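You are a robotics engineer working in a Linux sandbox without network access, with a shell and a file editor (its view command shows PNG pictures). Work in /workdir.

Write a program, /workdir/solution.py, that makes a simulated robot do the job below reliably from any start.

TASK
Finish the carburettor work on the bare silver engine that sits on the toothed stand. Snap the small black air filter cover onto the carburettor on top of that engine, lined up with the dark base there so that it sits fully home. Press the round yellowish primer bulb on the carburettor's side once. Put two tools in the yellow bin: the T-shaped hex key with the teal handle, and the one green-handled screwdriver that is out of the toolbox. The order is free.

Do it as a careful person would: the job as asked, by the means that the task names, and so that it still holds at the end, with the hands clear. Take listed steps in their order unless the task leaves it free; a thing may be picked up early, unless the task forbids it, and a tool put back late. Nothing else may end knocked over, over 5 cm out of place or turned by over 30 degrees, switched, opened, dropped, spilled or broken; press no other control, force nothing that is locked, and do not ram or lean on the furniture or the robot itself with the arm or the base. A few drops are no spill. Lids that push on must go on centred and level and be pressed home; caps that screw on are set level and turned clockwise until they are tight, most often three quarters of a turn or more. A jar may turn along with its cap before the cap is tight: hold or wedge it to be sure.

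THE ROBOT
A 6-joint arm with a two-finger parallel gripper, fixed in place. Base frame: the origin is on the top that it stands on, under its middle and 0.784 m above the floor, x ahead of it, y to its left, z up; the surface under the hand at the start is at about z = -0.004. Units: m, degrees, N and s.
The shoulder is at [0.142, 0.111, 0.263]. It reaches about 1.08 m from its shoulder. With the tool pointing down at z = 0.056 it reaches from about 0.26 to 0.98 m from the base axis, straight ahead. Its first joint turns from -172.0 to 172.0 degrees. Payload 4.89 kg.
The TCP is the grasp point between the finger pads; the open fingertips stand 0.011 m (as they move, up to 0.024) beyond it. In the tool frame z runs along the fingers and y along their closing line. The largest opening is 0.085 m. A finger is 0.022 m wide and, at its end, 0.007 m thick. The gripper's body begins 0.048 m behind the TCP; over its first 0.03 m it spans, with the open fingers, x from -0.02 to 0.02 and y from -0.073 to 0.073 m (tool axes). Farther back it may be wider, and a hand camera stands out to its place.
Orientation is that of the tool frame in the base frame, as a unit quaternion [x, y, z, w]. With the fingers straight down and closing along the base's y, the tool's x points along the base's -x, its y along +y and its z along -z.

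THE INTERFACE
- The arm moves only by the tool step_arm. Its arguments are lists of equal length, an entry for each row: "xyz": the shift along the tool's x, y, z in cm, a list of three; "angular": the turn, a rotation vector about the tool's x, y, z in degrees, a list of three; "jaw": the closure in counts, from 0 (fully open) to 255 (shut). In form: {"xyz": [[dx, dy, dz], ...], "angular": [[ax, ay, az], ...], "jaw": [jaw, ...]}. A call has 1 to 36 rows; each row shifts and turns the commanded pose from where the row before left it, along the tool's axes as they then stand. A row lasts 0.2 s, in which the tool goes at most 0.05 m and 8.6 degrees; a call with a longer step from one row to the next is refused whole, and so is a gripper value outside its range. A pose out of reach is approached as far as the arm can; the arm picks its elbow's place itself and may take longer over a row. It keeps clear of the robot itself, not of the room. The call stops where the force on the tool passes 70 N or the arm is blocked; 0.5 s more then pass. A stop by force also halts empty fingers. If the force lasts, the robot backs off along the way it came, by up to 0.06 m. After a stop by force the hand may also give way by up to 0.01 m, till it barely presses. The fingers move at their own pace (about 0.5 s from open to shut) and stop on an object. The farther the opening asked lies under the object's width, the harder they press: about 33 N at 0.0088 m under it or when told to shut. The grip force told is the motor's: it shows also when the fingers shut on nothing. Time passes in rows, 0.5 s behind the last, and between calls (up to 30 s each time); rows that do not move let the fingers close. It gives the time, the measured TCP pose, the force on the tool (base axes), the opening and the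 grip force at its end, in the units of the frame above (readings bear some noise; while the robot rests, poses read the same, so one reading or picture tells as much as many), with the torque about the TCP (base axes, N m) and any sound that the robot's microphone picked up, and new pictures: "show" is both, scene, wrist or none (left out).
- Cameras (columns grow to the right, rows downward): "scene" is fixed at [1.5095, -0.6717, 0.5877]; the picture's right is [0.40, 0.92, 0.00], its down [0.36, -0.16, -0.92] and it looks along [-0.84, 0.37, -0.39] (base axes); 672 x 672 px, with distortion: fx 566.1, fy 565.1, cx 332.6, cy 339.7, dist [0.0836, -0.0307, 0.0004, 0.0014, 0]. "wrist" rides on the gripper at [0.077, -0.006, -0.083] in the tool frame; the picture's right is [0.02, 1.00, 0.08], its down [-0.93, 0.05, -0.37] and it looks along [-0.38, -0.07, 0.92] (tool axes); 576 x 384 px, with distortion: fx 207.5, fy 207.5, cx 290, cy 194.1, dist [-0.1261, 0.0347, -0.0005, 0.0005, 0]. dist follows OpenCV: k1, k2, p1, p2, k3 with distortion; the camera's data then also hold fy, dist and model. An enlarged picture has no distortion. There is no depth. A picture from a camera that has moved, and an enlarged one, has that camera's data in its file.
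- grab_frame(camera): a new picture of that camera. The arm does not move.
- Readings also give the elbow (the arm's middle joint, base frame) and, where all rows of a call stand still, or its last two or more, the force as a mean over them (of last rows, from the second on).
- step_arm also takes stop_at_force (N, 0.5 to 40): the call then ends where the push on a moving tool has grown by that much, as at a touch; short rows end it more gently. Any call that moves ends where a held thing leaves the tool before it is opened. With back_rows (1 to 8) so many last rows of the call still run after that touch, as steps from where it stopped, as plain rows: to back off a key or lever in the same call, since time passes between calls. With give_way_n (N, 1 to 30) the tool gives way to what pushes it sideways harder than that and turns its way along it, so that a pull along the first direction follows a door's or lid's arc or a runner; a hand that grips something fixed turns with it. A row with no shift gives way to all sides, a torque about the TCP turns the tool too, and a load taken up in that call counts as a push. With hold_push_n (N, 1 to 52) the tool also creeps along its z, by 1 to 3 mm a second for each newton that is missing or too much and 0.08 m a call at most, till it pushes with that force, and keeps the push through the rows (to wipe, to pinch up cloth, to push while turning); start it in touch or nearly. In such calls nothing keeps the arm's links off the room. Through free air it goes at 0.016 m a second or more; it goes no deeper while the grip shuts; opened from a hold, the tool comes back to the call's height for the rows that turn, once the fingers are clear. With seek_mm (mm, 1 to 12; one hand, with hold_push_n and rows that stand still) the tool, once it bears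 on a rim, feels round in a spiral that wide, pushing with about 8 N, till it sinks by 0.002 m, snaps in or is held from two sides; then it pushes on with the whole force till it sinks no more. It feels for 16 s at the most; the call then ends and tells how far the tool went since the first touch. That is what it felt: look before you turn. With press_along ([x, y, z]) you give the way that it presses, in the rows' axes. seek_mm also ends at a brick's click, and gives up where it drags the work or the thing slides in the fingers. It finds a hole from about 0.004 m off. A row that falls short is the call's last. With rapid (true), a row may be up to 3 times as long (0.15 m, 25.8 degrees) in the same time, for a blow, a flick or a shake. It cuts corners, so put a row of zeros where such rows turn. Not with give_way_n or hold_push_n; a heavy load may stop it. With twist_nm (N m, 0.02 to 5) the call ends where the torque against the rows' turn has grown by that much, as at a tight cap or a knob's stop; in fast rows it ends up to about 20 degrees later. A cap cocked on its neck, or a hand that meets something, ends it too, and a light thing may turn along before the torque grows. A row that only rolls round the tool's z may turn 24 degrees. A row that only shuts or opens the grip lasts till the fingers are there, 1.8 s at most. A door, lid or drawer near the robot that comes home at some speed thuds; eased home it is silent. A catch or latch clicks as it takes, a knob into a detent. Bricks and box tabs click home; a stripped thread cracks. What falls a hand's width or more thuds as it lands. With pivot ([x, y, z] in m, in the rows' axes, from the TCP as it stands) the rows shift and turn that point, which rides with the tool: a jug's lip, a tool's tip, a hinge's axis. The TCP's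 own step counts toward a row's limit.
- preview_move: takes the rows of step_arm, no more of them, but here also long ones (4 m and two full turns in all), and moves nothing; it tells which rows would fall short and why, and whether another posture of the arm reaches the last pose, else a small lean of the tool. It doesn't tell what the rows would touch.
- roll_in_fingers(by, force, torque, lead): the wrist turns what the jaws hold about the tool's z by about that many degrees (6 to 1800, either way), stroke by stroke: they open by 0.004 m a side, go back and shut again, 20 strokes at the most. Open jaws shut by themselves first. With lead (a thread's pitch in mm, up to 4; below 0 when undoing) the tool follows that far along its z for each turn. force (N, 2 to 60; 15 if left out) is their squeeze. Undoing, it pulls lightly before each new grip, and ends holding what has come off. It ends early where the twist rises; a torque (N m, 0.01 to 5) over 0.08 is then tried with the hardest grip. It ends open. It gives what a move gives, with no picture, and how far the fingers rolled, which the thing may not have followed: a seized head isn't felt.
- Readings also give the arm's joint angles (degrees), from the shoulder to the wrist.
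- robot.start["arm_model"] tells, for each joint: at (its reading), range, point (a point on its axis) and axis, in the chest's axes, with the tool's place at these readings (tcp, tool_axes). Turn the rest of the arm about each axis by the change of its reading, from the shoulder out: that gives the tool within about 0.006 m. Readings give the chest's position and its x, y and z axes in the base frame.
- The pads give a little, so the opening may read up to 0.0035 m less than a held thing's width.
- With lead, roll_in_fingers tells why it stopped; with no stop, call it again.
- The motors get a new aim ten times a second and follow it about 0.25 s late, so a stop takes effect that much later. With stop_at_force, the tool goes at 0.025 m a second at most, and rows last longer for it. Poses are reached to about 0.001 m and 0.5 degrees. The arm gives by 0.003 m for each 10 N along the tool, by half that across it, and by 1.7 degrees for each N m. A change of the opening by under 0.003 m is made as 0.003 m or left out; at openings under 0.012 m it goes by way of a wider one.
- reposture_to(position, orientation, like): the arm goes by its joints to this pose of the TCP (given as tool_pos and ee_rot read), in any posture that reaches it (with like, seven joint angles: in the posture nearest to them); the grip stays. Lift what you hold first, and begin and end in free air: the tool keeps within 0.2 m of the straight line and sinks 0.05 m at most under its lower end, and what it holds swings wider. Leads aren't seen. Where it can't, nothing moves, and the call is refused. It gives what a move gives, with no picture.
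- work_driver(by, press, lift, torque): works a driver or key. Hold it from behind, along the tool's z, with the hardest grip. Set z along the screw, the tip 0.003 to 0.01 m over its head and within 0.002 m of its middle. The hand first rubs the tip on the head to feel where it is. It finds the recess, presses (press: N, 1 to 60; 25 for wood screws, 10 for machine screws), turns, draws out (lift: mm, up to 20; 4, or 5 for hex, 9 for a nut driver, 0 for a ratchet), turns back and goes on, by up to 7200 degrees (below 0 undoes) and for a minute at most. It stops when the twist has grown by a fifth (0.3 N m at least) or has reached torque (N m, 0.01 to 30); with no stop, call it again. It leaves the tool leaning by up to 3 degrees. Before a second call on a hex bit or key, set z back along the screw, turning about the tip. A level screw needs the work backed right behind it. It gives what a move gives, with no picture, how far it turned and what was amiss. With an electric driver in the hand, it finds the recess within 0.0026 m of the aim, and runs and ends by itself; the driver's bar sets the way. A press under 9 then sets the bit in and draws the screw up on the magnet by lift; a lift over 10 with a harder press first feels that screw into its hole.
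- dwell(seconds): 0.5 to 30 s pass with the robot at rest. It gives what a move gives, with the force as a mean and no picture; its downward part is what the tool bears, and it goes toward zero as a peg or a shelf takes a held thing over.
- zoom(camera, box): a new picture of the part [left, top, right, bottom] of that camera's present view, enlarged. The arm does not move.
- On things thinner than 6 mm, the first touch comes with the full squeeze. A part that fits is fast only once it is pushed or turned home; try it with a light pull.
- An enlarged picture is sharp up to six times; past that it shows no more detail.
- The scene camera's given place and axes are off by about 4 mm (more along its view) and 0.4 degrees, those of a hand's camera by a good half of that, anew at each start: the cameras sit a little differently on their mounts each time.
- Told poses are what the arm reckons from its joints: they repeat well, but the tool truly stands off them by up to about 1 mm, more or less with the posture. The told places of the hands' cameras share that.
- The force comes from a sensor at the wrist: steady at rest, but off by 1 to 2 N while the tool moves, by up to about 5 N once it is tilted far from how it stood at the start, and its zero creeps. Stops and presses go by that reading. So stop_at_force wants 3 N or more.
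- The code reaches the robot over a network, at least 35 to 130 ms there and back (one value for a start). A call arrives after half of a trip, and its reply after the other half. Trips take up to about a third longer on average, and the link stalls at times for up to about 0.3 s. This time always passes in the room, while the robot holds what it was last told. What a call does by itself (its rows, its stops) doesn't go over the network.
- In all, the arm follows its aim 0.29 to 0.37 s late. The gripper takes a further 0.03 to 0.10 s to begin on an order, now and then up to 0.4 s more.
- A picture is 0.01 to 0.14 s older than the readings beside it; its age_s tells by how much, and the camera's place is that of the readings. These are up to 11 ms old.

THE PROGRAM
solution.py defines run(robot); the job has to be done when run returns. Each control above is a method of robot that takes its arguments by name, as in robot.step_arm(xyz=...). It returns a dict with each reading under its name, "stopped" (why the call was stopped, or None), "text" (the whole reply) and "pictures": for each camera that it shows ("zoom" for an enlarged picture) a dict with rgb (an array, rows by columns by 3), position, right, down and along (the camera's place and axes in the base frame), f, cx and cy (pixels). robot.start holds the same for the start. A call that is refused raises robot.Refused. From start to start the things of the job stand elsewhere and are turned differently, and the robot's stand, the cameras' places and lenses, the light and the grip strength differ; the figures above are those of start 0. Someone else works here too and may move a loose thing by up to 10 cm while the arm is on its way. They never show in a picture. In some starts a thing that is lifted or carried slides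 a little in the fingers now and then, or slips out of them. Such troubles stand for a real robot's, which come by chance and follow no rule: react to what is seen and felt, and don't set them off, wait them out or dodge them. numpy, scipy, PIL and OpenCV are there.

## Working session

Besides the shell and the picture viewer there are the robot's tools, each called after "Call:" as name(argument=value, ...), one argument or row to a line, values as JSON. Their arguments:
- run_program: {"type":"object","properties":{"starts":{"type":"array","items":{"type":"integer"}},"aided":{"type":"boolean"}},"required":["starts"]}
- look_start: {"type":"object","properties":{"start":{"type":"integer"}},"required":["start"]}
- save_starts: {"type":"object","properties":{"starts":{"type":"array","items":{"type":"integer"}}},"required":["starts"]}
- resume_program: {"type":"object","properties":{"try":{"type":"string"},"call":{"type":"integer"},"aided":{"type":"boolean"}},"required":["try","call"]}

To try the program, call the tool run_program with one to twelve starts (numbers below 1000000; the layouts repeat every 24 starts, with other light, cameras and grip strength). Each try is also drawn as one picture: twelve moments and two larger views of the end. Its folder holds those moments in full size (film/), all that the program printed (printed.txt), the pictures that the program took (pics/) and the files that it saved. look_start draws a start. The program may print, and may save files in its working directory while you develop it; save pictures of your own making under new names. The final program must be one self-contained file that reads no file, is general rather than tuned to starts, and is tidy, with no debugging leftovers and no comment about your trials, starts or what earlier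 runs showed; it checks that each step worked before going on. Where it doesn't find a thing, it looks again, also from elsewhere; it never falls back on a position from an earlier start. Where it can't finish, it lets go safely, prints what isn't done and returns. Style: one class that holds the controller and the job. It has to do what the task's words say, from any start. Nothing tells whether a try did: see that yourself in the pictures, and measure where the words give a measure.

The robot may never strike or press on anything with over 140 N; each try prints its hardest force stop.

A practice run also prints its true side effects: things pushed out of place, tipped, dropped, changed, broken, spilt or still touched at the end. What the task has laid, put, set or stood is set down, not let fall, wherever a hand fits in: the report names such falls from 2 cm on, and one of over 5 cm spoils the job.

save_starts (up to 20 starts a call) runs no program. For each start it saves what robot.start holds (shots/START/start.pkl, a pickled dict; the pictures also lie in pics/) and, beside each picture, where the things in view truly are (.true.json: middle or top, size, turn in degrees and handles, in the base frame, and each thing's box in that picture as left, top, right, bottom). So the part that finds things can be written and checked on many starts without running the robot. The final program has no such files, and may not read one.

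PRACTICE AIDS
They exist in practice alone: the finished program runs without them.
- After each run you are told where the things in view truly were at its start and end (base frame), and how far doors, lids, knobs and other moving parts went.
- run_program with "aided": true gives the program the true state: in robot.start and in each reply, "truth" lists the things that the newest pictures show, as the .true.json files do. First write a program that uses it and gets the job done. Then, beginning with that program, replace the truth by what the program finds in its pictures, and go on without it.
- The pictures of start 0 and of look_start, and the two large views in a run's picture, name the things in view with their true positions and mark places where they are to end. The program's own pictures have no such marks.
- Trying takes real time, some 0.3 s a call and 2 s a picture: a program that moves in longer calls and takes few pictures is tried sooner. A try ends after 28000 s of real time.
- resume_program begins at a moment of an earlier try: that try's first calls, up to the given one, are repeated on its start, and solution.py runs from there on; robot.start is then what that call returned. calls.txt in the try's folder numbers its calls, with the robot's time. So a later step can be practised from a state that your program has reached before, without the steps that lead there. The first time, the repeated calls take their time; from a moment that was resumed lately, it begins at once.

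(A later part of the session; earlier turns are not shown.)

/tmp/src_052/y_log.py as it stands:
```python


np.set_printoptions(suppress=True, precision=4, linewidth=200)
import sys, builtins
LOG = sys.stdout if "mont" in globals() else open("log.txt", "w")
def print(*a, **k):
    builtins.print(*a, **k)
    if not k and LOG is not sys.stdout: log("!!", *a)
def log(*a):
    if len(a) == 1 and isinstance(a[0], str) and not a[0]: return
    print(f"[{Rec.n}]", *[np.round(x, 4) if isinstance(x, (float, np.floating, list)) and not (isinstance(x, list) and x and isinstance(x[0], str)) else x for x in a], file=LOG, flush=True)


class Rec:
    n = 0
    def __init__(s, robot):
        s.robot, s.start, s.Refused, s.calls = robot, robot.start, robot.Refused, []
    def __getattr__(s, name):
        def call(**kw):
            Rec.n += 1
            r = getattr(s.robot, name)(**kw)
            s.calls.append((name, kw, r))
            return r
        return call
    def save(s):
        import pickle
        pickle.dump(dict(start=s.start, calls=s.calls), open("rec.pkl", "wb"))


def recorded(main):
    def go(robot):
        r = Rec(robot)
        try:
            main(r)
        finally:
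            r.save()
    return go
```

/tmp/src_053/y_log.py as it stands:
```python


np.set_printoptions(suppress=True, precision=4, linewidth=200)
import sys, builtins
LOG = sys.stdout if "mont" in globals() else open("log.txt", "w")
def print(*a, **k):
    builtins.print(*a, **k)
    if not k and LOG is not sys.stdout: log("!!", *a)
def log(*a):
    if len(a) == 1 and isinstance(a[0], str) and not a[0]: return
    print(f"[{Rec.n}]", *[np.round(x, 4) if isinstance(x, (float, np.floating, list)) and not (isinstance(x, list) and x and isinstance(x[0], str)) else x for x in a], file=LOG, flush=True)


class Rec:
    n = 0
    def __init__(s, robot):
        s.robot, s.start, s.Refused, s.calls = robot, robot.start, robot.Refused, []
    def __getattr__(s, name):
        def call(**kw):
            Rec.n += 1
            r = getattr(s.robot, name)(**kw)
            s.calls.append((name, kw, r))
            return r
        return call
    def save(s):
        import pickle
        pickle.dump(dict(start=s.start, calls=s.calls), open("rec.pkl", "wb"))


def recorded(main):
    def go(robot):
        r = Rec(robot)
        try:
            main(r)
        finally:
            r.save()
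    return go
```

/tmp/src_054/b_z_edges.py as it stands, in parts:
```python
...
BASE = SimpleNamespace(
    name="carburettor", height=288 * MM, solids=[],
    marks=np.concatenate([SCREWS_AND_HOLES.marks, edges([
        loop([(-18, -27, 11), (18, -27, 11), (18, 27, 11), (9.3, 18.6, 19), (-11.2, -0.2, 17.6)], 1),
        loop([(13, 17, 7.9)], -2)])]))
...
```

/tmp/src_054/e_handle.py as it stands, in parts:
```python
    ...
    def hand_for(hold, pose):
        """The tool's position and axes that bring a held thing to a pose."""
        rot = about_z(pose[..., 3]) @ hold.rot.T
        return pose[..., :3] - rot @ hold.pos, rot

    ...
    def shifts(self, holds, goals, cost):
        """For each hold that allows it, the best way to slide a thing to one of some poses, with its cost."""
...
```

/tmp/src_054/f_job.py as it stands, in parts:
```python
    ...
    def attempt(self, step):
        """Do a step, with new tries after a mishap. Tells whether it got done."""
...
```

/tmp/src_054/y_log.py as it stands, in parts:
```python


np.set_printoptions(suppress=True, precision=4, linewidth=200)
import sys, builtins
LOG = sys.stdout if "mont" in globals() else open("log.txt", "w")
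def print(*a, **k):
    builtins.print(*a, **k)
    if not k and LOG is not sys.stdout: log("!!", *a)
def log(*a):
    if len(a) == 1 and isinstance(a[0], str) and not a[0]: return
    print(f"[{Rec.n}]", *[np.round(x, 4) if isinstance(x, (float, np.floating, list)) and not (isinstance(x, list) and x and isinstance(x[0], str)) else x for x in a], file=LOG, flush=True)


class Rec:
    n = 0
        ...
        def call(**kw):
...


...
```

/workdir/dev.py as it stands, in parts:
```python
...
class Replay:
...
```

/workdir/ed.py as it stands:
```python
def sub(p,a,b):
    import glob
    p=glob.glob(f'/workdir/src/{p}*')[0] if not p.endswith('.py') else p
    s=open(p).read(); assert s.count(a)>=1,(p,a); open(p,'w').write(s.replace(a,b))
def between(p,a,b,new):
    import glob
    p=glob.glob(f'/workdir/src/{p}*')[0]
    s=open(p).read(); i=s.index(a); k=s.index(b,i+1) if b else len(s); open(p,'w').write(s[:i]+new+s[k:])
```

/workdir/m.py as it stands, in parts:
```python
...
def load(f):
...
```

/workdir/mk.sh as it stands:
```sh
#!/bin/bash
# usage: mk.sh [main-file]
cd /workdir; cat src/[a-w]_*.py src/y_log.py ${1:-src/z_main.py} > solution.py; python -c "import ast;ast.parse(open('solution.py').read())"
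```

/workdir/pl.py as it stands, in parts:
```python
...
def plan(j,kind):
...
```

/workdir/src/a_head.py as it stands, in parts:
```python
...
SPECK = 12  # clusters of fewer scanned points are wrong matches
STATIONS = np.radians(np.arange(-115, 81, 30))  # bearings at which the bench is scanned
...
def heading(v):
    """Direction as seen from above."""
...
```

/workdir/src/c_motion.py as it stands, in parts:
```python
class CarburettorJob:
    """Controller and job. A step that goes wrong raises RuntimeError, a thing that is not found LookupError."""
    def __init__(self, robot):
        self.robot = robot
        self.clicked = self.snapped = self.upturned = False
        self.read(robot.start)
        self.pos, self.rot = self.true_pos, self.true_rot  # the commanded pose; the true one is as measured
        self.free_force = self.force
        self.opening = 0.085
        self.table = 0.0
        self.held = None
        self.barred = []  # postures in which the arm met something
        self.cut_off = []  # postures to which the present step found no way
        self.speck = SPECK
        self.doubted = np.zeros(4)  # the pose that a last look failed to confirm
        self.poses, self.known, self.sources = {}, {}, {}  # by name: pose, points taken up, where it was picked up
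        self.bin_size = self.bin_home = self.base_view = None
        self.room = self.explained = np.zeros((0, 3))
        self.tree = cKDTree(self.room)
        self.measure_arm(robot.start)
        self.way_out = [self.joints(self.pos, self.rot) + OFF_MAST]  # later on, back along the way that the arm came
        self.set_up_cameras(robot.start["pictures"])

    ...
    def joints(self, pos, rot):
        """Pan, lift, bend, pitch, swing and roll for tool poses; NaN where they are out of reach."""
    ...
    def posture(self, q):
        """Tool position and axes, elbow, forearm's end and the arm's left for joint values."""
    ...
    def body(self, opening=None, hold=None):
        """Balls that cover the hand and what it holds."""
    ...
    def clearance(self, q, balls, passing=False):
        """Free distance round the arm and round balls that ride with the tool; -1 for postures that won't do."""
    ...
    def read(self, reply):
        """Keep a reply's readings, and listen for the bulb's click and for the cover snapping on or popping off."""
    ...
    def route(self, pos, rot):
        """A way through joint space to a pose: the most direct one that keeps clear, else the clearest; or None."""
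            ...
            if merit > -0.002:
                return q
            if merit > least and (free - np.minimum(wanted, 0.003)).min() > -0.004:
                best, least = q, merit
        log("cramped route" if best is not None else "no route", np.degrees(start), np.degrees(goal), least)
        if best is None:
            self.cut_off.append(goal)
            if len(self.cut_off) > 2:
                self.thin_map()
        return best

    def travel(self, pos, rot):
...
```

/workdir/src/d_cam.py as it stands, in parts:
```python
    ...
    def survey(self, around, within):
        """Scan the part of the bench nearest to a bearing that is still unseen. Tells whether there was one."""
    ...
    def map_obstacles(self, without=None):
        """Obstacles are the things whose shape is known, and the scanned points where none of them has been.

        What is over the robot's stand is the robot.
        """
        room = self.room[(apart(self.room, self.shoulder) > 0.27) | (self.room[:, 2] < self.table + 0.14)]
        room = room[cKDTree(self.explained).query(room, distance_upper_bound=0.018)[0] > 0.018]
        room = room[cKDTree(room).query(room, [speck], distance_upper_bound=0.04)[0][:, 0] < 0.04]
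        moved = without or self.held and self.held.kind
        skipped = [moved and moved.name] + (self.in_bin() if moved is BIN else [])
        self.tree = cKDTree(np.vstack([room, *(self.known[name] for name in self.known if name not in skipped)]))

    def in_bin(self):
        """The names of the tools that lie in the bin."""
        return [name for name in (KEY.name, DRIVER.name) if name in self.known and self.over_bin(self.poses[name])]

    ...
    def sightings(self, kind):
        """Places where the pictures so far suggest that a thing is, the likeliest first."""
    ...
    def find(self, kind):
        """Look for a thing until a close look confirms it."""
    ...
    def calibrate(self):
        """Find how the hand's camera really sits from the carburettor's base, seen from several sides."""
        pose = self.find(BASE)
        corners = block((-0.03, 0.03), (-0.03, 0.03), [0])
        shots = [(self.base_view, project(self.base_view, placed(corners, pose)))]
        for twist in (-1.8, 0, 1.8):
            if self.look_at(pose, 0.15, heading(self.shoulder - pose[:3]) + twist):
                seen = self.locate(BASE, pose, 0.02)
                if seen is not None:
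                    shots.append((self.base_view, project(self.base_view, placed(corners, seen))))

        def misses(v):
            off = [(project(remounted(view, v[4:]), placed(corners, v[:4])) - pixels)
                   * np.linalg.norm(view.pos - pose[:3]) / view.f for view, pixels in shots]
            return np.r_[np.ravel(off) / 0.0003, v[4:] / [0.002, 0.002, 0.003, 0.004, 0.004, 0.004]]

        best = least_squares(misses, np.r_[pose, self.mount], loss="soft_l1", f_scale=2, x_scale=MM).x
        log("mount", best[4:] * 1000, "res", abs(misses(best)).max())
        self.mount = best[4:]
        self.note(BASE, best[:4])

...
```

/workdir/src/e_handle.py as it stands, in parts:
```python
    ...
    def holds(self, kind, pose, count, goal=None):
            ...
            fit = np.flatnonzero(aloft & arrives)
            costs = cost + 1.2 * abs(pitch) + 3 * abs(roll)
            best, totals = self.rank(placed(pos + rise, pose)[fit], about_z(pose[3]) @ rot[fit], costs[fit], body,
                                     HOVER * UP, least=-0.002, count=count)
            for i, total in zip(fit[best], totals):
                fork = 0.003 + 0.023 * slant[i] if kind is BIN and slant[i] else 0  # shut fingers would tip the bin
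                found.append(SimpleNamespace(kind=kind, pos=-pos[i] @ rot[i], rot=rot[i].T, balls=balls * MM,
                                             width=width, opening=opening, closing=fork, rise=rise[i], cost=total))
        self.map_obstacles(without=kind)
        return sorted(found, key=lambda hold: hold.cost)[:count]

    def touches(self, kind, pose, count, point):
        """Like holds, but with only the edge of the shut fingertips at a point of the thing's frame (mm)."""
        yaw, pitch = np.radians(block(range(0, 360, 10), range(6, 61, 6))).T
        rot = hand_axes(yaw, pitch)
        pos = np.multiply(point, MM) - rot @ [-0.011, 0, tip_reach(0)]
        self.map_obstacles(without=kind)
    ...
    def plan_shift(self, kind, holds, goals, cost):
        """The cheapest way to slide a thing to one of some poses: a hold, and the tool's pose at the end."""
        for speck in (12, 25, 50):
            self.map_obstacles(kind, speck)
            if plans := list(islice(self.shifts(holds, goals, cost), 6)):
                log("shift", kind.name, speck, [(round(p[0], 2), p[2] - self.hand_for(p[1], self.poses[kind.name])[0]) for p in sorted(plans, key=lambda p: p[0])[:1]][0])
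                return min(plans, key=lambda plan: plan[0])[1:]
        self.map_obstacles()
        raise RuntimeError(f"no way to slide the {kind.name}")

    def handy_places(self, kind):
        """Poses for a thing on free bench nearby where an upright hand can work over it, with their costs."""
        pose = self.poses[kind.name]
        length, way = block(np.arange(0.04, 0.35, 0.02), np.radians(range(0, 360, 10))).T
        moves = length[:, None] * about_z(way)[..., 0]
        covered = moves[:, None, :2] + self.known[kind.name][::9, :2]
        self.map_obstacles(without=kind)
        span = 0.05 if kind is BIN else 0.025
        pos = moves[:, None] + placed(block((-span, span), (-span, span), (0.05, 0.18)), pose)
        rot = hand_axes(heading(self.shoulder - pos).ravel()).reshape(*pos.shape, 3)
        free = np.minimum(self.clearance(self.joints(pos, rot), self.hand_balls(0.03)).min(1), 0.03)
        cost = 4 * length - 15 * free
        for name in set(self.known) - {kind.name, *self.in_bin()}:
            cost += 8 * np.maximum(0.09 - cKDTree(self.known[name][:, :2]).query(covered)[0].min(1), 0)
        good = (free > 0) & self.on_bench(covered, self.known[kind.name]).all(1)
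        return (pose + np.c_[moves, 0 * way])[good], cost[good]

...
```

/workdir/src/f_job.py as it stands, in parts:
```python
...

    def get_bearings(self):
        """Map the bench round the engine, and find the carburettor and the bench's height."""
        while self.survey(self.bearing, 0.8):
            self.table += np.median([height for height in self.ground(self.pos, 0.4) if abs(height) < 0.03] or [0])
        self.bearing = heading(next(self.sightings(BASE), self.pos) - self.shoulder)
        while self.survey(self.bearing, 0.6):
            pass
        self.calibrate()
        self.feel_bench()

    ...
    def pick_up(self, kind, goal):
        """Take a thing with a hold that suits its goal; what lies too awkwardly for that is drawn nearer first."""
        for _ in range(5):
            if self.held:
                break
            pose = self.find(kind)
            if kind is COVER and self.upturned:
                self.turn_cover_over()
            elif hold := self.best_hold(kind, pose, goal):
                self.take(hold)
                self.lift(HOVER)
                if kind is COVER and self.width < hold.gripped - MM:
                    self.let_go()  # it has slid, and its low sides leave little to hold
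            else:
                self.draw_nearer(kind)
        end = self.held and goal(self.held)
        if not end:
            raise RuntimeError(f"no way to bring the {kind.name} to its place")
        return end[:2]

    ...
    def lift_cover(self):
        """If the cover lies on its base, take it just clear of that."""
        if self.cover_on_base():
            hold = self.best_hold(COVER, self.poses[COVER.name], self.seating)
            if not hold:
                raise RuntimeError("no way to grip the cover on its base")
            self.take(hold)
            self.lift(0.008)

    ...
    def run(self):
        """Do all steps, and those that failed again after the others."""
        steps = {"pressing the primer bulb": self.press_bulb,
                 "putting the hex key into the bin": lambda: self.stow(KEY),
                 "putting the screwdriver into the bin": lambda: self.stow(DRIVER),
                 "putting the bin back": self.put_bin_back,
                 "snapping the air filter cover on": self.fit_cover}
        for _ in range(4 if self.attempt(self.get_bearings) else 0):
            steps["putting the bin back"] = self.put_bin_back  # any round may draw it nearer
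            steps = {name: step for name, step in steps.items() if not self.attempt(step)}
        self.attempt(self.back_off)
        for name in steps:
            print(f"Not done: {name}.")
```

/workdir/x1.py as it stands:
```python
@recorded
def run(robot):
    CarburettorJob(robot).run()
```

```bash
cd /workdir && python - <<'EOF'
from ed import *
sub('d_','query(room, [speck],','query(room, [self.speck],')
sub('d_','''    def in_bin(self):
''','''    def thin_map(self):
        """When the map leaves no way, take somewhat larger clusters for wrong matches too, for the present step."""
        self.speck = min(2 * self.speck, 40)
        self.map_obstacles()

    def in_bin(self):
''')
between('e_','''        for speck in (12, 25, 50):''','''    def handy_places''','''        self.map_obstacles(without=kind)
        if plans := list(islice(self.shifts(holds, goals, cost), 6)):
            log("shift", kind.name, self.speck, [(round(p[0], 2), p[2] - self.hand_for(p[1], self.poses[kind.name])[0]) for p in sorted(plans, key=lambda p: p[0])[:1]][0])
            return min(plans, key=lambda plan: plan[0])[1:]
        self.thin_map()
        raise RuntimeError(f"no way to slide the {kind.name}")

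''')
sub('f_','''        if not end:
            raise''','''        if not end:
            self.thin_map()
            raise''')
sub('f_','''            if not hold:
                raise''','''            if not hold:
                self.thin_map()
                raise''')
sub('f_','''        self.find(BASE)
        raise RuntimeError("the fingers did not get to the bulb")''','''        self.thin_map()
        self.find(BASE)
        raise RuntimeError("the fingers did not get to the bulb")''')
sub('f_','''        self.cut_off = []
        for count''','''        self.cut_off, self.speck = [], SPECK
        for count''')
sub('f_','''the bench's height."""
        while self.survey(self.bearing, 0.8):''','''the bench's height."""
        self.stations = list(STATIONS)
        while self.survey(self.bearing, 0.8):''')
sub('f_','''        for _ in range(4 if self.attempt(self.get_bearings) else 0):''','''        ready = any(self.attempt(self.get_bearings) for _ in range(2))
        for _ in range(4 if ready else 0):''')
EOF
cat > /tmp/t.py <<'EOF'
exec(open('dev.py').read())
log=lambda *a:None
import glob
S={int(f.split('/')[1]):pickle.load(open(f,'rb')) for f in glob.glob('shots/*/start.pkl')}
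S[335]=Replay(335,'057').start
class Stop(Exception): pass
for n,s in sorted(S.items(),key=lambda a:(a[0]%24,a[0])):
    j=CarburettorJob(SimpleNamespace(start=s)); q0=j.joints(j.pos,j.rot); c0=j.clearance(q0[None],j.body(),True)[0]; res=[]
    def travel(pos,rot):
        q=j.route(pos,rot); p=j.posture(q)[0]; res.append(f'{j.clearance(q,j.body(),True).min():.3f}/{p[:,2].min():.2f}'); j.pos,j.rot=pos,rot; j.way_out=q[:len(q)//3:-1]
    j.travel=travel; j.scan=lambda:None
    while j.survey(j.bearing,0.8): pass
    if c0<0.035 or j.cut_off or len(res)<6: print(n%24,n,np.degrees(q0[:3]).round(0),round(c0,3),'bearing',np.degrees(j.bearing).round(0),len(j.cut_off),res)
EOF
python /tmp/t.py
```

```text
10 10 [-112.   94.   82.] -0.017 bearing -86.0 0 ['-0.017/0.48', '0.015/0.48', '0.020/0.48', '0.040/0.48']
10 1018 [-108.   91.   93.] -0.006 bearing -92.0 0 ['-0.006/0.44', '0.015/0.48', '0.020/0.48', '0.040/0.48']
10 1042 [-110.   48.   39.] -0.001 bearing -90.0 0 ['-0.001/0.40', '0.015/0.48', '0.015/0.48', '0.040/0.48']
10 1066 [-113.   82.   78.] -0.021 bearing -87.0 0 ['-0.021/0.47', '0.015/0.48', '0.020/0.48', '0.040/0.48']
10 1090 [-113.   90.   84.] -0.023 bearing -88.0 0 ['-0.023/0.48', '0.015/0.48', '0.020/0.48', '0.040/0.48']
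10 1114 [-100.   84.   84.] 0.025 bearing -77.0 0 ['0.015/0.44', '0.015/0.48', '0.020/0.48', '0.040/0.48']
10 1210 [-74.  80.  81.] 0.04 bearing -77.0 0 ['0.015/0.44', '0.015/0.48', '0.020/0.48', '0.040/0.48']
13 1045 [ 30. 105.  99.] 0.006 bearing 39.0 0 ['0.006/0.47', '0.040/0.48', '0.040/0.48', '0.040/0.48', '0.040/0.48', '0.040/0.48']
13 1069 [ 27. 102.  90.] 0.03 bearing 35.0 0 ['0.030/0.48', '0.040/0.48', '0.040/0.48', '0.040/0.48', '0.040/0.48', '0.040/0.48']
18 18 [-100.   96.   87.] 0.023 bearing -70.0 0 ['0.023/0.48', '0.040/0.48', '0.020/0.48', '0.015/0.48', '0.015/0.48', '0.040/0.48']
18 42 [-103.   83.   83.] 0.012 bearing -82.0 0 ['0.012/0.44', '0.015/0.48', '0.020/0.48', '0.040/0.48']
18 1002 [-111.   48.   40.] -0.004 bearing -90.0 0 ['-0.004/0.39', '0.015/0.48', '0.015/0.48', '0.040/0.48']
18 1050 [-112.   48.   40.] -0.007 bearing -82.0 0 ['-0.007/0.39', '0.015/0.48', '0.015/0.48', '0.040/0.48']
18 1074 [-111.   82.   86.] -0.014 bearing -79.0 0 ['-0.014/0.41', '0.015/0.48', '0.020/0.48', '0.040/0.48']
18 1122 [-110.   48.   40.] -0.002 bearing -78.0 0 ['-0.002/0.39', '0.015/0.48', '0.015/0.48', '0.040/0.48']
18 1194 [-99.  96.  88.] 0.028 bearing -69.0 0 ['0.028/0.48', '0.040/0.48', '0.020/0.48', '0.015/0.48', '0.015/0.48', '0.040/0.48']
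18 1218 [-110.   82.   80.] -0.013 bearing -73.0 0 ['-0.013/0.46', '0.015/0.48', '0.020/0.48', '0.040/0.48']
23 23 [-99.  93.  82.] 0.026 bearing -65.0 0 ['0.026/0.48', '0.040/0.48', '0.020/0.48', '0.015/0.48', '0.015/0.48', '0.040/0.48']
23 335 [-127.   38.   14.] -0.006 bearing -98.0 0 ['-0.006/0.45', '0.015/0.48', '0.015/0.48', '0.040/0.48']
23 1007 [-113.   88.   92.] -0.022 bearing -100.0 0 ['-0.022/0.42', '0.015/0.48', '0.020/0.48', '0.040/0.48']
23 1055 [-116.   46.   37.] -0.016 bearing -99.0 0 ['-0.016/0.40', '0.015/0.48', '0.015/0.48', '0.040/0.48']
23 1151 [-70.  88.  82.] 0.04 bearing -75.0 0 ['0.015/0.48', '0.015/0.48', '0.020/0.48', '0.040/0.48']
23 1175 [-114.   82.   85.] -0.027 bearing -86.0 0 ['-0.027/0.42', '0.015/0.48', '0.020/0.48', '0.040/0.48']
23 1199 [-114.   81.   70.] -0.028 bearing -90.0 0 ['-0.028/0.48', '0.015/0.48', '0.020/0.48', '0.040/0.48']
23 1223 [-102.   96.   89.] 0.015 bearing -77.0 0 ['0.015/0.48', '0.015/0.48', '0.020/0.48', '0.040/0.48']
23 1271 [-109.   83.   85.] -0.009 bearing -94.0 0 ['-0.009/0.42', '0.015/0.48', '0.020/0.48', '0.040/0.48']
23 1319 [-115.   94.   89.] -0.031 bearing -72.0 0 ['-0.031/0.48', '0.015/0.48', '0.020/0.48', '0.040/0.48']
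23 1343 [-122.   42.   23.] -0.014 bearing -105.0 0 ['-0.014/0.43', '0.015/0.48']
```

```bash
cd /workdir && python - <<'EOF'
from ed import *
sub('f_','''        self.bearing = heading(next(self.sightings(BASE), self.pos) - self.shoulder)
        while self.survey(self.bearing, 0.6):
            pass
        self.calibrate()
''','''        self.centre_on(next(self.sightings(BASE), self.pos))
        self.calibrate()
        self.centre_on(self.poses[BASE.name])
''')
sub('f_','''    def get_bearings(self):''','''    def centre_on(self, spot):
        """Take a spot for the middle of the work, and scan what is still unseen round it."""
        self.bearing = heading(spot[:3] - self.shoulder)
        while self.survey(self.bearing, 0.6):
            pass

    def get_bearings(self):''')
EOF
./mk.sh x1.py
```

```text
(no output)
```

Call:
run_program(
  starts=[335,330,1343,1055,1319,1002,1042,1045,1146,1247],
  aided=true,
)

```text
start 335: the program ran to its end; ended at 454 s after 241 calls; force stops 0; side effects: none; picture: runs/061_start335/film.png
truly, at the start (base frame, m): carburettor middle [0.111, -0.767, 0.268], turned 94.0 degrees; primer bulb middle [0.095, -0.728, 0.264], slid to -0.0 (shut 0.0, open 0.006); four millimetre tee hex key middle [0.188, -0.262, 0.007], turned 65.0 degrees; parts bin middle [0.647, -0.835, 0.066], turned 89.0 degrees; short green screwdriver middle [0.379, -0.488, 0.007], turned 89.0 degrees; throttle lever middle [0.073, -0.751, 0.264], turned to -0.0 degrees (shut 0.0, open 60.0); spark plug middle [0.027, -0.757, 0.188], turned 94.0 degrees
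truly, at the end (base frame, m): carburettor middle [0.11, -0.768, 0.268], turned 94.0 degrees; primer bulb middle [0.095, -0.728, 0.264], slid to -0.0 (shut 0.0, open 0.006); four millimetre tee hex key middle [0.66, -0.812, 0.012], turned 29.0 degrees; parts bin middle [0.644, -0.831, 0.066], turned 89.0 degrees; short green screwdriver middle [0.693, -0.837, 0.011], turned -151.0 degrees; air filter cover middle [0.115, -0.772, 0.302], turned -87.0 degrees; choke lever middle [0.147, -0.769, 0.277], turned to 0.0 degrees (shut 0.0, open 40.0); intake block middle [0.098, -0.76, 0.239], turned 94.0 degrees; starter cup middle [0.135, -0.765, 0.2], turned to -0.0 degrees (shut 0.0, open 360.0); bare engine middle [0.119, -0.769, 0.204], turned 94.0 degrees; stop switch wire middle [0.091, -0.866, 0.21]; sprocket engine stand middle [0.109, -0.757, 0.068], turned 129.0 degrees
truly, parts that move: primer bulb slides from 0 (shut) to 6 (open) mm: -0 at the start, -0 to 6 on the way, -0 at the end; throttle lever turns from 0 (shut) to 60 (open) degrees: -0 at the start, -0 to -0 on the way, -0 at the end; choke lever turns from 0 (shut) to 40 (open) degrees: 0 at the start, 0 to 0 on the way, 0 at the end; starter cup turns from 0 (shut) to 360 (open) degrees: 0 at the start, 0 to 0 on the way, -0 at the end

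start 330: the program ran to its end; ended at 606 s after 277 calls; force stops 0; side effects: none; picture: runs/061_start330/film.png
truly, at the start (base frame, m): carburettor middle [0.35, -0.81, 0.262], turned -130.0 degrees; primer bulb middle [0.334, -0.849, 0.258], slid to -0.0 (shut 0.0, open 0.006); four millimetre tee hex key middle [0.033, -1.108, 0.001], turned -108.0 degrees; parts bin middle [0.1, -0.329, 0.05], turned 83.0 degrees; short green screwdriver middle [0.145, -0.731, 0.001], turned -143.0 degrees; choke lever middle [0.324, -0.784, 0.271], turned to 0.0 degrees (shut 0.0, open 40.0); stop switch wire middle [0.433, -0.753, 0.204]; left carburettor screw middle [0.35, -0.811, 0.258], turned -130.0 degrees
truly, at the end (base frame, m): carburettor middle [0.351, -0.81, 0.262], turned -130.0 degrees; primer bulb middle [0.335, -0.849, 0.258], slid to -0.0 (shut 0.0, open 0.006); four millimetre tee hex key middle [0.112, -0.312, 0.005], turned 142.0 degrees; parts bin middle [0.1, -0.329, 0.05], turned 83.0 degrees; short green screwdriver middle [0.071, -0.33, 0.004], turned -37.0 degrees
truly, parts that move: primer bulb slides from 0 (shut) to 6 (open) mm: -0 at the start, -0 to 6 on the way, -0 at the end; choke lever turns from 0 (shut) to 40 (open) degrees: 0 at the start, 0 to 0.1 on the way, 0.1 at the end; starter cup turns from 0 (shut) to 360 (open) degrees: 0 at the start, 0 to 0 on the way, -0 at the end; red pliers handle turns from 0 (shut) to 32 (open) degrees: 0 at the start, 0 to 0 on the way, 0 at the end; throttle lever turns from 0 (shut) to 60 (open) degrees: -0 at the start, -0 to -0 on the way, -0 at the end; teal pliers handle turns from 0 (shut) to 32 (open) degrees: -0 at the start, -0 to -0 on the way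, -0 at the end
Trying again: no way to slide the hex key.
Trying again: the air filter cover slipped out of the fingers.
Trying again: stopped on the way: the arm fell short.
Trying again: the box must be [left, top, right, bottom].
Trying again: the box must be [left, top, right, bottom].
Trying again: the box must be [left, top, right, bottom].
Trying again: the box must be [left, top, right, bottom].
Trying again: the box must be [left, top, right, bottom].
Trying again: the box must be [left, top, right, bottom].
Trying again: the box must be [left, top, right, bottom].
Trying again: the box must be [left, top, right, bottom].
Trying again: the box must be [left, top, right, bottom].
Trying again: the box must be [left, top, right, bottom].
Trying again: the box must be [left, top, right, bottom].
Trying again: the box must be [left, top, right, bottom].
Trying again: the box must be [left, top, right, bottom].
Trying again: the box must be [left, top, right, bottom].
Trying again: the box must be [left, top, right, bottom].
Trying again: the box must be [left, top, right, bottom].
Trying again: the box must be [left, top, right, bottom].
Trying again: the box must be [left, top, right, bottom].
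Trying again: the box must be [left, top, right, bottom].
Trying again: the box must be [left, top, right, bottom].
Trying again: the box must be [left, top, right, bottom].
Trying again: the box must be [left, top, right, bottom].
Not done: snapping the air filter cover on.

start 1343: the program ran to its end; ended at 561 s after 286 calls; force stops 0; side effects: none; picture: runs/061_start1343/film.png
truly, at the start (base frame, m): carburettor middle [0.111, -0.767, 0.268], turned 94.0 degrees; primer bulb middle [0.095, -0.728, 0.264], slid to -0.0 (shut 0.0, open 0.006); four millimetre tee hex key middle [0.188, -0.262, 0.007], turned 65.0 degrees; parts bin middle [0.647, -0.835, 0.066], turned 89.0 degrees; short green screwdriver middle [0.379, -0.488, 0.007], turned 89.0 degrees; throttle lever middle [0.073, -0.751, 0.264], turned to -0.0 degrees (shut 0.0, open 60.0); spark plug middle [0.027, -0.757, 0.188], turned 94.0 degrees; intake block middle [0.098, -0.759, 0.239], turned 94.0 degrees; stop switch wire middle [0.09, -0.865, 0.21]; choke lever middle [0.148, -0.768, 0.277], turned to 0.0 degrees (shut 0.0, open 40.0); bare engine middle [0.12, -0.768, 0.204], turned 94.0 degrees; starter cup middle [0.135, -0.765, 0.2], turned to 0.0 degrees (shut 0.0, open 360.0)
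truly, at the end (base frame, m): carburettor middle [0.11, -0.768, 0.268], turned 93.0 degrees; primer bulb middle [0.095, -0.728, 0.264], slid to -0.0 (shut 0.0, open 0.006); parts bin middle [0.688, -0.868, 0.066], turned 89.0 degrees; air filter cover middle [0.114, -0.772, 0.302], turned -87.0 degrees; choke lever middle [0.147, -0.769, 0.277], turned to 0.0 degrees (shut 0.0, open 40.0); intake block middle [0.097, -0.759, 0.239], turned 94.0 degrees; starter cup middle [0.135, -0.765, 0.2], turned to -0.0 degrees (shut 0.0, open 360.0); bare engine middle [0.119, -0.769, 0.204], turned 94.0 degrees; stop switch wire middle [0.091, -0.866, 0.21]; sprocket engine stand middle [0.109, -0.757, 0.068], turned 129.0 degrees
truly, parts that move: primer bulb slides from 0 (shut) to 6 (open) mm: -0 at the start, -0 to 6 on the way, -0 at the end; throttle lever turns from 0 (shut) to 60 (open) degrees: -0 at the start, -0 to -0 on the way, -0 at the end; choke lever turns from 0 (shut) to 40 (open) degrees: 0 at the start, 0 to 0 on the way, 0 at the end; starter cup turns from 0 (shut) to 360 (open) degrees: 0 at the start, 0 to 0 on the way, -0 at the end
Trying again: the fingers missed the yellow bin.

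start 1055: the program ran to its end; ended at 509 s after 263 calls; force stops 0; side effects: none; picture: runs/061_start1055/film.png
truly, at the start (base frame, m): carburettor middle [0.111, -0.767, 0.268], turned 94.0 degrees; primer bulb middle [0.095, -0.728, 0.264], slid to -0.0 (shut 0.0, open 0.006); four millimetre tee hex key middle [0.188, -0.262, 0.007], turned 65.0 degrees; parts bin middle [0.647, -0.835, 0.066], turned 89.0 degrees; short green screwdriver middle [0.379, -0.488, 0.007], turned 89.0 degrees; throttle lever middle [0.073, -0.751, 0.264], turned to -0.0 degrees (shut 0.0, open 60.0); spark plug middle [0.027, -0.757, 0.188], turned 94.0 degrees; left carburettor screw middle [0.11, -0.767, 0.265], turned 94.0 degrees; intake block middle [0.098, -0.759, 0.239], turned 94.0 degrees; stop switch wire middle [0.09, -0.865, 0.21]; choke lever middle [0.148, -0.768, 0.277], turned to 0.0 degrees (shut 0.0, open 40.0); bare engine middle [0.12, -0.768, 0.204], turned 94.0 degrees; starter cup middle [0.135, -0.765, 0.2], turned to 0.0 degrees (shut 0.0, open 360.0); sprocket engine stand middle [0.109, -0.757, 0.068], turned 129.0 degrees
truly, at the end (base frame, m): carburettor middle [0.109, -0.769, 0.268], turned 93.0 degrees; primer bulb middle [0.095, -0.729, 0.264], slid to -0.0 (shut 0.0, open 0.006); parts bin middle [0.648, -0.839, 0.066], turned 88.0 degrees; air filter cover middle [0.114, -0.773, 0.302], turned -87.0 degrees; choke lever middle [0.146, -0.77, 0.277], turned to 0.0 degrees (shut 0.0, open 40.0); intake block middle [0.097, -0.76, 0.239], turned 94.0 degrees; starter cup middle [0.135, -0.765, 0.2], turned to -0.0 degrees (shut 0.0, open 360.0); bare engine middle [0.119, -0.769, 0.204], turned 95.0 degrees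; stop switch wire middle [0.091, -0.866, 0.21]; sprocket engine stand middle [0.109, -0.757, 0.068], turned 129.0 degrees
truly, parts that move: primer bulb slides from 0 (shut) to 6 (open) mm: -0 at the start, -0 to 6 on the way, -0 at the end; throttle lever turns from 0 (shut) to 60 (open) degrees: -0 at the start, -0 to -0 on the way, -0 at the end; choke lever turns from 0 (shut) to 40 (open) degrees: 0 at the start, 0 to 0 on the way, 0 at the end; starter cup turns from 0 (shut) to 360 (open) degrees: 0 at the start, 0 to 0 on the way, -0 at the end
Trying again: the yellow bin seems to have been moved.
Trying again: the yellow bin seems to have been moved.

start 1319: the program ran to its end; ended at 539 s after 270 calls; force stops 0; side effects: none; picture: runs/061_start1319/film.png
truly, at the start (base frame, m): carburettor middle [0.111, -0.767, 0.268], turned 94.0 degrees; primer bulb middle [0.095, -0.728, 0.264], slid to -0.0 (shut 0.0, open 0.006); four millimetre tee hex key middle [0.188, -0.262, 0.007], turned 65.0 degrees; parts bin middle [0.647, -0.835, 0.066], turned 89.0 degrees; short green screwdriver middle [0.379, -0.488, 0.007], turned 89.0 degrees; throttle lever middle [0.073, -0.751, 0.264], turned to -0.0 degrees (shut 0.0, open 60.0); right carburettor screw middle [0.085, -0.752, 0.265], turned 94.0 degrees; spark plug boot middle [-0.052, -0.331, 0.152], turned 149.0 degrees; ignition lead middle [-0.059, -0.374, 0.129]; left carburettor screw middle [0.11, -0.767, 0.265], turned 94.0 degrees; spare engine cover screw middle [-0.103, -0.315, 0.136], turned 149.0 degrees; intake block middle [0.098, -0.759, 0.239], turned 94.0 degrees; choke lever middle [0.148, -0.768, 0.277], turned to 0.0 degrees (shut 0.0, open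 40.0); spark plug middle [0.027, -0.757, 0.188], turned 94.0 degrees; second engine cover middle [-0.114, -0.307, 0.106], turned 149.0 degrees; starter cup middle [0.135, -0.765, 0.2], turned to 0.0 degrees (shut 0.0, open 360.0)
truly, at the end (base frame, m): carburettor middle [0.109, -0.769, 0.268], turned 92.0 degrees; primer bulb middle [0.095, -0.729, 0.264], slid to -0.0 (shut 0.0, open 0.006); parts bin middle [0.642, -0.837, 0.066], turned 88.0 degrees; air filter cover middle [0.114, -0.773, 0.302], turned -86.0 degrees; choke lever middle [0.146, -0.77, 0.277], turned to 0.0 degrees (shut 0.0, open 40.0); throttle lever middle [0.071, -0.752, 0.264], turned to -0.0 degrees (shut 0.0, open 60.0); intake block middle [0.097, -0.76, 0.239], turned 94.0 degrees; starter cup middle [0.135, -0.765, 0.2], turned to -0.0 degrees (shut 0.0, open 360.0); bare engine middle [0.119, -0.769, 0.204], turned 94.0 degrees; stop switch wire middle [0.091, -0.866, 0.21]; spark plug middle [0.027, -0.758, 0.188], turned 94.0 degrees; sprocket engine stand middle [0.109, -0.757, 0.068], turned 129.0 degrees
truly, parts that move: primer bulb slides from 0 (shut) to 6 (open) mm: -0 at the start, -0 to 6 on the way, -0 at the end; throttle lever turns from 0 (shut) to 60 (open) degrees: -0 at the start, -0 to -0 on the way, -0 at the end; choke lever turns from 0 (shut) to 40 (open) degrees: 0 at the start, 0 to 0 on the way, 0 at the end; starter cup turns from 0 (shut) to 360 (open) degrees: 0 at the start, 0 to 0 on the way, -0 at the end

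start 1002: the program ran to its end; ended at 372 s after 179 calls; force stops 0; side effects: none; picture: runs/061_start1002/film.png
truly, at the start (base frame, m): carburettor middle [0.35, -0.81, 0.262], turned -130.0 degrees; primer bulb middle [0.334, -0.85, 0.258], slid to -0.0 (shut 0.0, open 0.006); four millimetre tee hex key middle [0.033, -1.108, 0.001], turned -108.0 degrees; parts bin middle [0.099, -0.329, 0.05], turned 83.0 degrees; short green screwdriver middle [0.144, -0.731, 0.001], turned -143.0 degrees; choke lever middle [0.323, -0.784, 0.271], turned to 0.0 degrees (shut 0.0, open 40.0)
truly, at the end (base frame, m): carburettor middle [0.352, -0.81, 0.262], turned -130.0 degrees; primer bulb middle [0.335, -0.849, 0.258], slid to -0.0 (shut 0.0, open 0.006); parts bin middle [0.099, -0.329, 0.05], turned 83.0 degrees; air filter cover middle [0.351, -0.804, 0.296], turned 50.0 degrees; choke lever middle [0.325, -0.784, 0.271], turned to 0.0 degrees (shut 0.0, open 40.0); throttle lever middle [0.368, -0.848, 0.258], turned to -0.0 degrees (shut 0.0, open 60.0); intake block middle [0.355, -0.825, 0.233], turned -129.0 degrees; stop switch wire middle [0.432, -0.753, 0.204]; starter cup middle [0.331, -0.795, 0.194], turned to 0.0 degrees (shut 0.0, open 360.0); bare engine middle [0.345, -0.804, 0.197], turned -129.0 degrees; spark plug middle [0.405, -0.875, 0.182], turned -129.0 degrees; sprocket engine stand middle [0.344, -0.819, 0.062], turned -95.0 degrees
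truly, parts that move: primer bulb slides from 0 (shut) to 6 (open) mm: -0 at the start, -0 to 6 on the way, -0 at the end; choke lever turns from 0 (shut) to 40 (open) degrees: 0 at the start, 0 to 0 on the way, 0 at the end; throttle lever turns from 0 (shut) to 60 (open) degrees: -0 at the start, -0 to -0 on the way, -0 at the end; starter cup turns from 0 (shut) to 360 (open) degrees: 0 at the start, 0 to 0 on the way, 0 at the end

start 1042: the program ran to its end; ended at 422 s after 202 calls; force stops 0; side effects: none; picture: runs/061_start1042/film.png
truly, at the start (base frame, m): carburettor middle [0.419, -0.61, 0.268], turned -122.0 degrees; primer bulb middle [0.408, -0.651, 0.264], slid to -0.0 (shut 0.0, open 0.006); four millimetre tee hex key middle [0.174, -1.061, 0.007], turned -55.0 degrees; parts bin middle [0.068, -0.503, 0.057], turned -7.0 degrees; short green screwdriver middle [0.183, -0.482, 0.007], turned -99.0 degrees
truly, at the end (base frame, m): carburettor middle [0.419, -0.609, 0.268], turned -121.0 degrees; primer bulb middle [0.409, -0.651, 0.264], slid to -0.0 (shut 0.0, open 0.006); four millimetre tee hex key middle [0.058, -0.469, 0.011], turned 112.0 degrees; parts bin middle [0.068, -0.503, 0.057], turned -7.0 degrees; short green screwdriver middle [0.019, -0.533, 0.01], turned -106.0 degrees; air filter cover middle [0.418, -0.603, 0.302], turned 59.0 degrees; choke lever middle [0.389, -0.587, 0.277], turned to 0.0 degrees (shut 0.0, open 40.0); throttle lever middle [0.441, -0.644, 0.264], turned to -0.0 degrees (shut 0.0, open 60.0); intake block middle [0.426, -0.624, 0.239], turned -121.0 degrees; starter cup middle [0.398, -0.598, 0.2], turned to -0.0 degrees (shut 0.0, open 360.0); bare engine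 middle [0.413, -0.604, 0.204], turned -121.0 degrees; stop switch wire middle [0.492, -0.542, 0.21]; spark plug middle [0.482, -0.666, 0.188], turned -121.0 degrees; sprocket engine stand middle [0.414, -0.619, 0.068], turned -87.0 degrees
truly, parts that move: primer bulb slides from 0 (shut) to 6 (open) mm: -0 at the start, -0 to 6 on the way, -0 at the end; choke lever turns from 0 (shut) to 40 (open) degrees: 0 at the start, 0 to 0 on the way, 0 at the end; throttle lever turns from 0 (shut) to 60 (open) degrees: -0 at the start, -0 to -0 on the way, -0 at the end; starter cup turns from 0 (shut) to 360 (open) degrees: 0 at the start, 0 to 0 on the way, -0 at the end

start 1045: the program ran to its end; ended at 307 s after 185 calls; force stops 0; side effects: none; picture: runs/061_start1045/film.png
truly, at the start (base frame, m): carburettor middle [0.863, 0.365, 0.264], turned -37.0 degrees; primer bulb middle [0.903, 0.35, 0.261], slid to -0.0 (shut 0.0, open 0.006); four millimetre tee hex key middle [1.064, -0.073, 0.003], turned 80.0 degrees; parts bin middle [0.515, -0.047, 0.06], turned -99.0 degrees; short green screwdriver middle [0.737, -0.056, 0.003], turned 37.0 degrees; tin lid middle [0.352, 0.528, 0.09], turned 12.0 degrees
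truly, at the end (base frame, m): carburettor middle [0.861, 0.365, 0.264], turned -37.0 degrees; primer bulb middle [0.901, 0.351, 0.261], slid to -0.0 (shut 0.0, open 0.006); parts bin middle [0.515, -0.047, 0.06], turned -99.0 degrees; air filter cover middle [0.855, 0.364, 0.298], turned 142.0 degrees; choke lever middle [0.837, 0.337, 0.273], turned to 0.0 degrees (shut 0.0, open 40.0); throttle lever middle [0.898, 0.384, 0.261], turned to -0.0 degrees (shut 0.0, open 60.0); intake block middle [0.877, 0.37, 0.236], turned -37.0 degrees; stop switch wire middle [0.802, 0.445, 0.207]; starter cup middle [0.849, 0.345, 0.197], turned to 0.0 degrees (shut 0.0, open 360.0); bare engine middle [0.856, 0.36, 0.2], turned -37.0 degrees; spark plug middle [0.925, 0.422, 0.185], turned -37.0 degrees; sprocket engine stand middle [0.871, 0.36, 0.065], turned -2.0 degrees
truly, parts that move: primer bulb slides from 0 (shut) to 6 (open) mm: -0 at the start, -0 to 6 on the way, -0 at the end; choke lever turns from 0 (shut) to 40 (open) degrees: 0 at the start, 0 to 0 on the way, 0 at the end; starter cup turns from 0 (shut) to 360 (open) degrees: 0 at the start, 0 to 0 on the way, 0 at the end; red pliers handle turns from 0 (shut) to 32 (open) degrees: 0 at the start, 0 to 0 on the way, 0 at the end; throttle lever turns from 0 (shut) to 60 (open) degrees: -0 at the start, -0 to -0 on the way, -0 at the end

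start 1146: the program ran to its end; ended at 482 s after 215 calls; force stops 0; side effects: none; picture: runs/061_start1146/film.png
truly, at the start (base frame, m): carburettor middle [0.35, -0.81, 0.262], turned -130.0 degrees; primer bulb middle [0.334, -0.849, 0.258], slid to -0.0 (shut 0.0, open 0.006); four millimetre tee hex key middle [0.033, -1.108, 0.001], turned -108.0 degrees; parts bin middle [0.1, -0.329, 0.05], turned 83.0 degrees; short green screwdriver middle [0.145, -0.731, 0.001], turned -143.0 degrees; knitted cap middle [0.5, 0.002, 0.108]; toolbox lid middle [0.618, 0.097, 0.082], turned to 180.0 degrees (shut 0.0, open 180.0); toolbox hasp middle [0.545, 0.231, 0.097], turned to -0.0 degrees (shut 186.0, open 0.0); long ring spanner middle [0.735, -0.16, 0.058], turned -94.0 degrees; long tee spanner middle [0.616, -0.174, 0.035], turned 178.0 degrees; twelve millimetre combination spanner middle [0.663, -0.106, 0.007], turned -156.0 degrees; fifteen millimetre combination spanner middle [0.697, -0.069, 0.004], turned -158.0 degrees; dull ten millimetre spanner middle [0.713, -0.081, 0.01], turned -148.0 degrees; flat file middle [0.774, -0.073, 0.029], turned -147.0 degrees; teal pliers middle [0.657, -0.23, 0.064], turned -153.0 degrees; eight millimetre combination spanner middle [0.644, -0.195, 0.038], turned -127.0 degrees
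truly, at the end (base frame, m): carburettor middle [0.351, -0.81, 0.262], turned -130.0 degrees; primer bulb middle [0.335, -0.849, 0.258], slid to -0.0 (shut 0.0, open 0.006); four millimetre tee hex key middle [0.11, -0.311, 0.005], turned 142.0 degrees; parts bin middle [0.1, -0.329, 0.05], turned 83.0 degrees; air filter cover middle [0.351, -0.804, 0.296], turned 50.0 degrees; choke lever middle [0.325, -0.784, 0.271], turned to 0.0 degrees (shut 0.0, open 40.0); right carburettor screw middle [0.358, -0.839, 0.258], turned -130.0 degrees; throttle lever middle [0.368, -0.848, 0.258], turned to -0.0 degrees (shut 0.0, open 60.0); intake block middle [0.354, -0.825, 0.233], turned -130.0 degrees; starter cup middle [0.331, -0.795, 0.194], turned to 0.0 degrees (shut 0.0, open 360.0); bare engine middle [0.345, -0.803, 0.197], turned -130.0 degrees; stop switch wire middle [0.433, -0.753, 0.204]; spark plug middle [0.404, -0.875, 0.182], turned -130.0 degrees; sprocket engine stand middle [0.345, -0.819, 0.062], turned -95.0 degrees
truly, parts that move: primer bulb slides from 0 (shut) to 6 (open) mm: -0 at the start, -0 to 5.6 on the way, -0 at the end; toolbox lid turns from 0 (shut) to 180 (open) degrees: 180 at the start, 180 to 180 on the way, 180 at the end; toolbox hasp turns from 186 (shut) to 0 (open) degrees: -0 at the start, -0 to -0 on the way, -0 at the end; red pliers handle turns from 0 (shut) to 32 (open) degrees: 0 at the start, 0 to 0 on the way, 0 at the end; choke lever turns from 0 (shut) to 40 (open) degrees: 0 at the start, 0 to 0 on the way, 0 at the end; starter cup turns from 0 (shut) to 360 (open) degrees: 0 at the start, 0 to 0 on the way, 0 at the end; throttle lever turns from 0 (shut) to 60 (open) degrees: -0 at the start, -0 to -0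 on the way, -0 at the end; teal pliers handle turns from 0 (shut) to 32 (open) degrees: -0 at the start, -0 to -0 on the way, -0 at the end

start 1247: the program ran to its end; ended at 542 s after 264 calls; force stops 0; side effects: none; picture: runs/061_start1247/film.png
truly, at the start (base frame, m): carburettor middle [0.111, -0.767, 0.268], turned 94.0 degrees; primer bulb middle [0.096, -0.728, 0.264], slid to -0.0 (shut 0.0, open 0.006); four millimetre tee hex key middle [0.188, -0.262, 0.007], turned 65.0 degrees; parts bin middle [0.647, -0.835, 0.066], turned 89.0 degrees; short green screwdriver middle [0.379, -0.488, 0.007], turned 89.0 degrees
truly, at the end (base frame, m): carburettor middle [0.11, -0.769, 0.268], turned 93.0 degrees; primer bulb middle [0.095, -0.729, 0.264], slid to -0.0 (shut 0.0, open 0.006); parts bin middle [0.643, -0.835, 0.066], turned 89.0 degrees; air filter cover middle [0.115, -0.773, 0.302], turned -87.0 degrees; choke lever middle [0.147, -0.77, 0.277], turned to 0.0 degrees (shut 0.0, open 40.0); throttle lever middle [0.072, -0.753, 0.264], turned to -0.0 degrees (shut 0.0, open 60.0); intake block middle [0.098, -0.76, 0.239], turned 94.0 degrees; starter cup middle [0.135, -0.765, 0.2], turned to -0.0 degrees (shut 0.0, open 360.0); bare engine middle [0.119, -0.769, 0.204], turned 94.0 degrees; stop switch wire middle [0.091, -0.866, 0.21]; spark plug middle [0.027, -0.758, 0.188], turned 94.0 degrees; sprocket engine stand middle [0.109, -0.757, 0.068], turned 129.0 degrees
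truly, parts that move: primer bulb slides from 0 (shut) to 6 (open) mm: -0 at the start, -0 to 6 on the way, -0 at the end; choke lever turns from 0 (shut) to 40 (open) degrees: 0 at the start, 0 to 0 on the way, 0 at the end; throttle lever turns from 0 (shut) to 60 (open) degrees: -0 at the start, -0 to -0 on the way, -0 at the end; starter cup turns from 0 (shut) to 360 (open) degrees: 0 at the start, 0 to 0 on the way, -0 at the end
```

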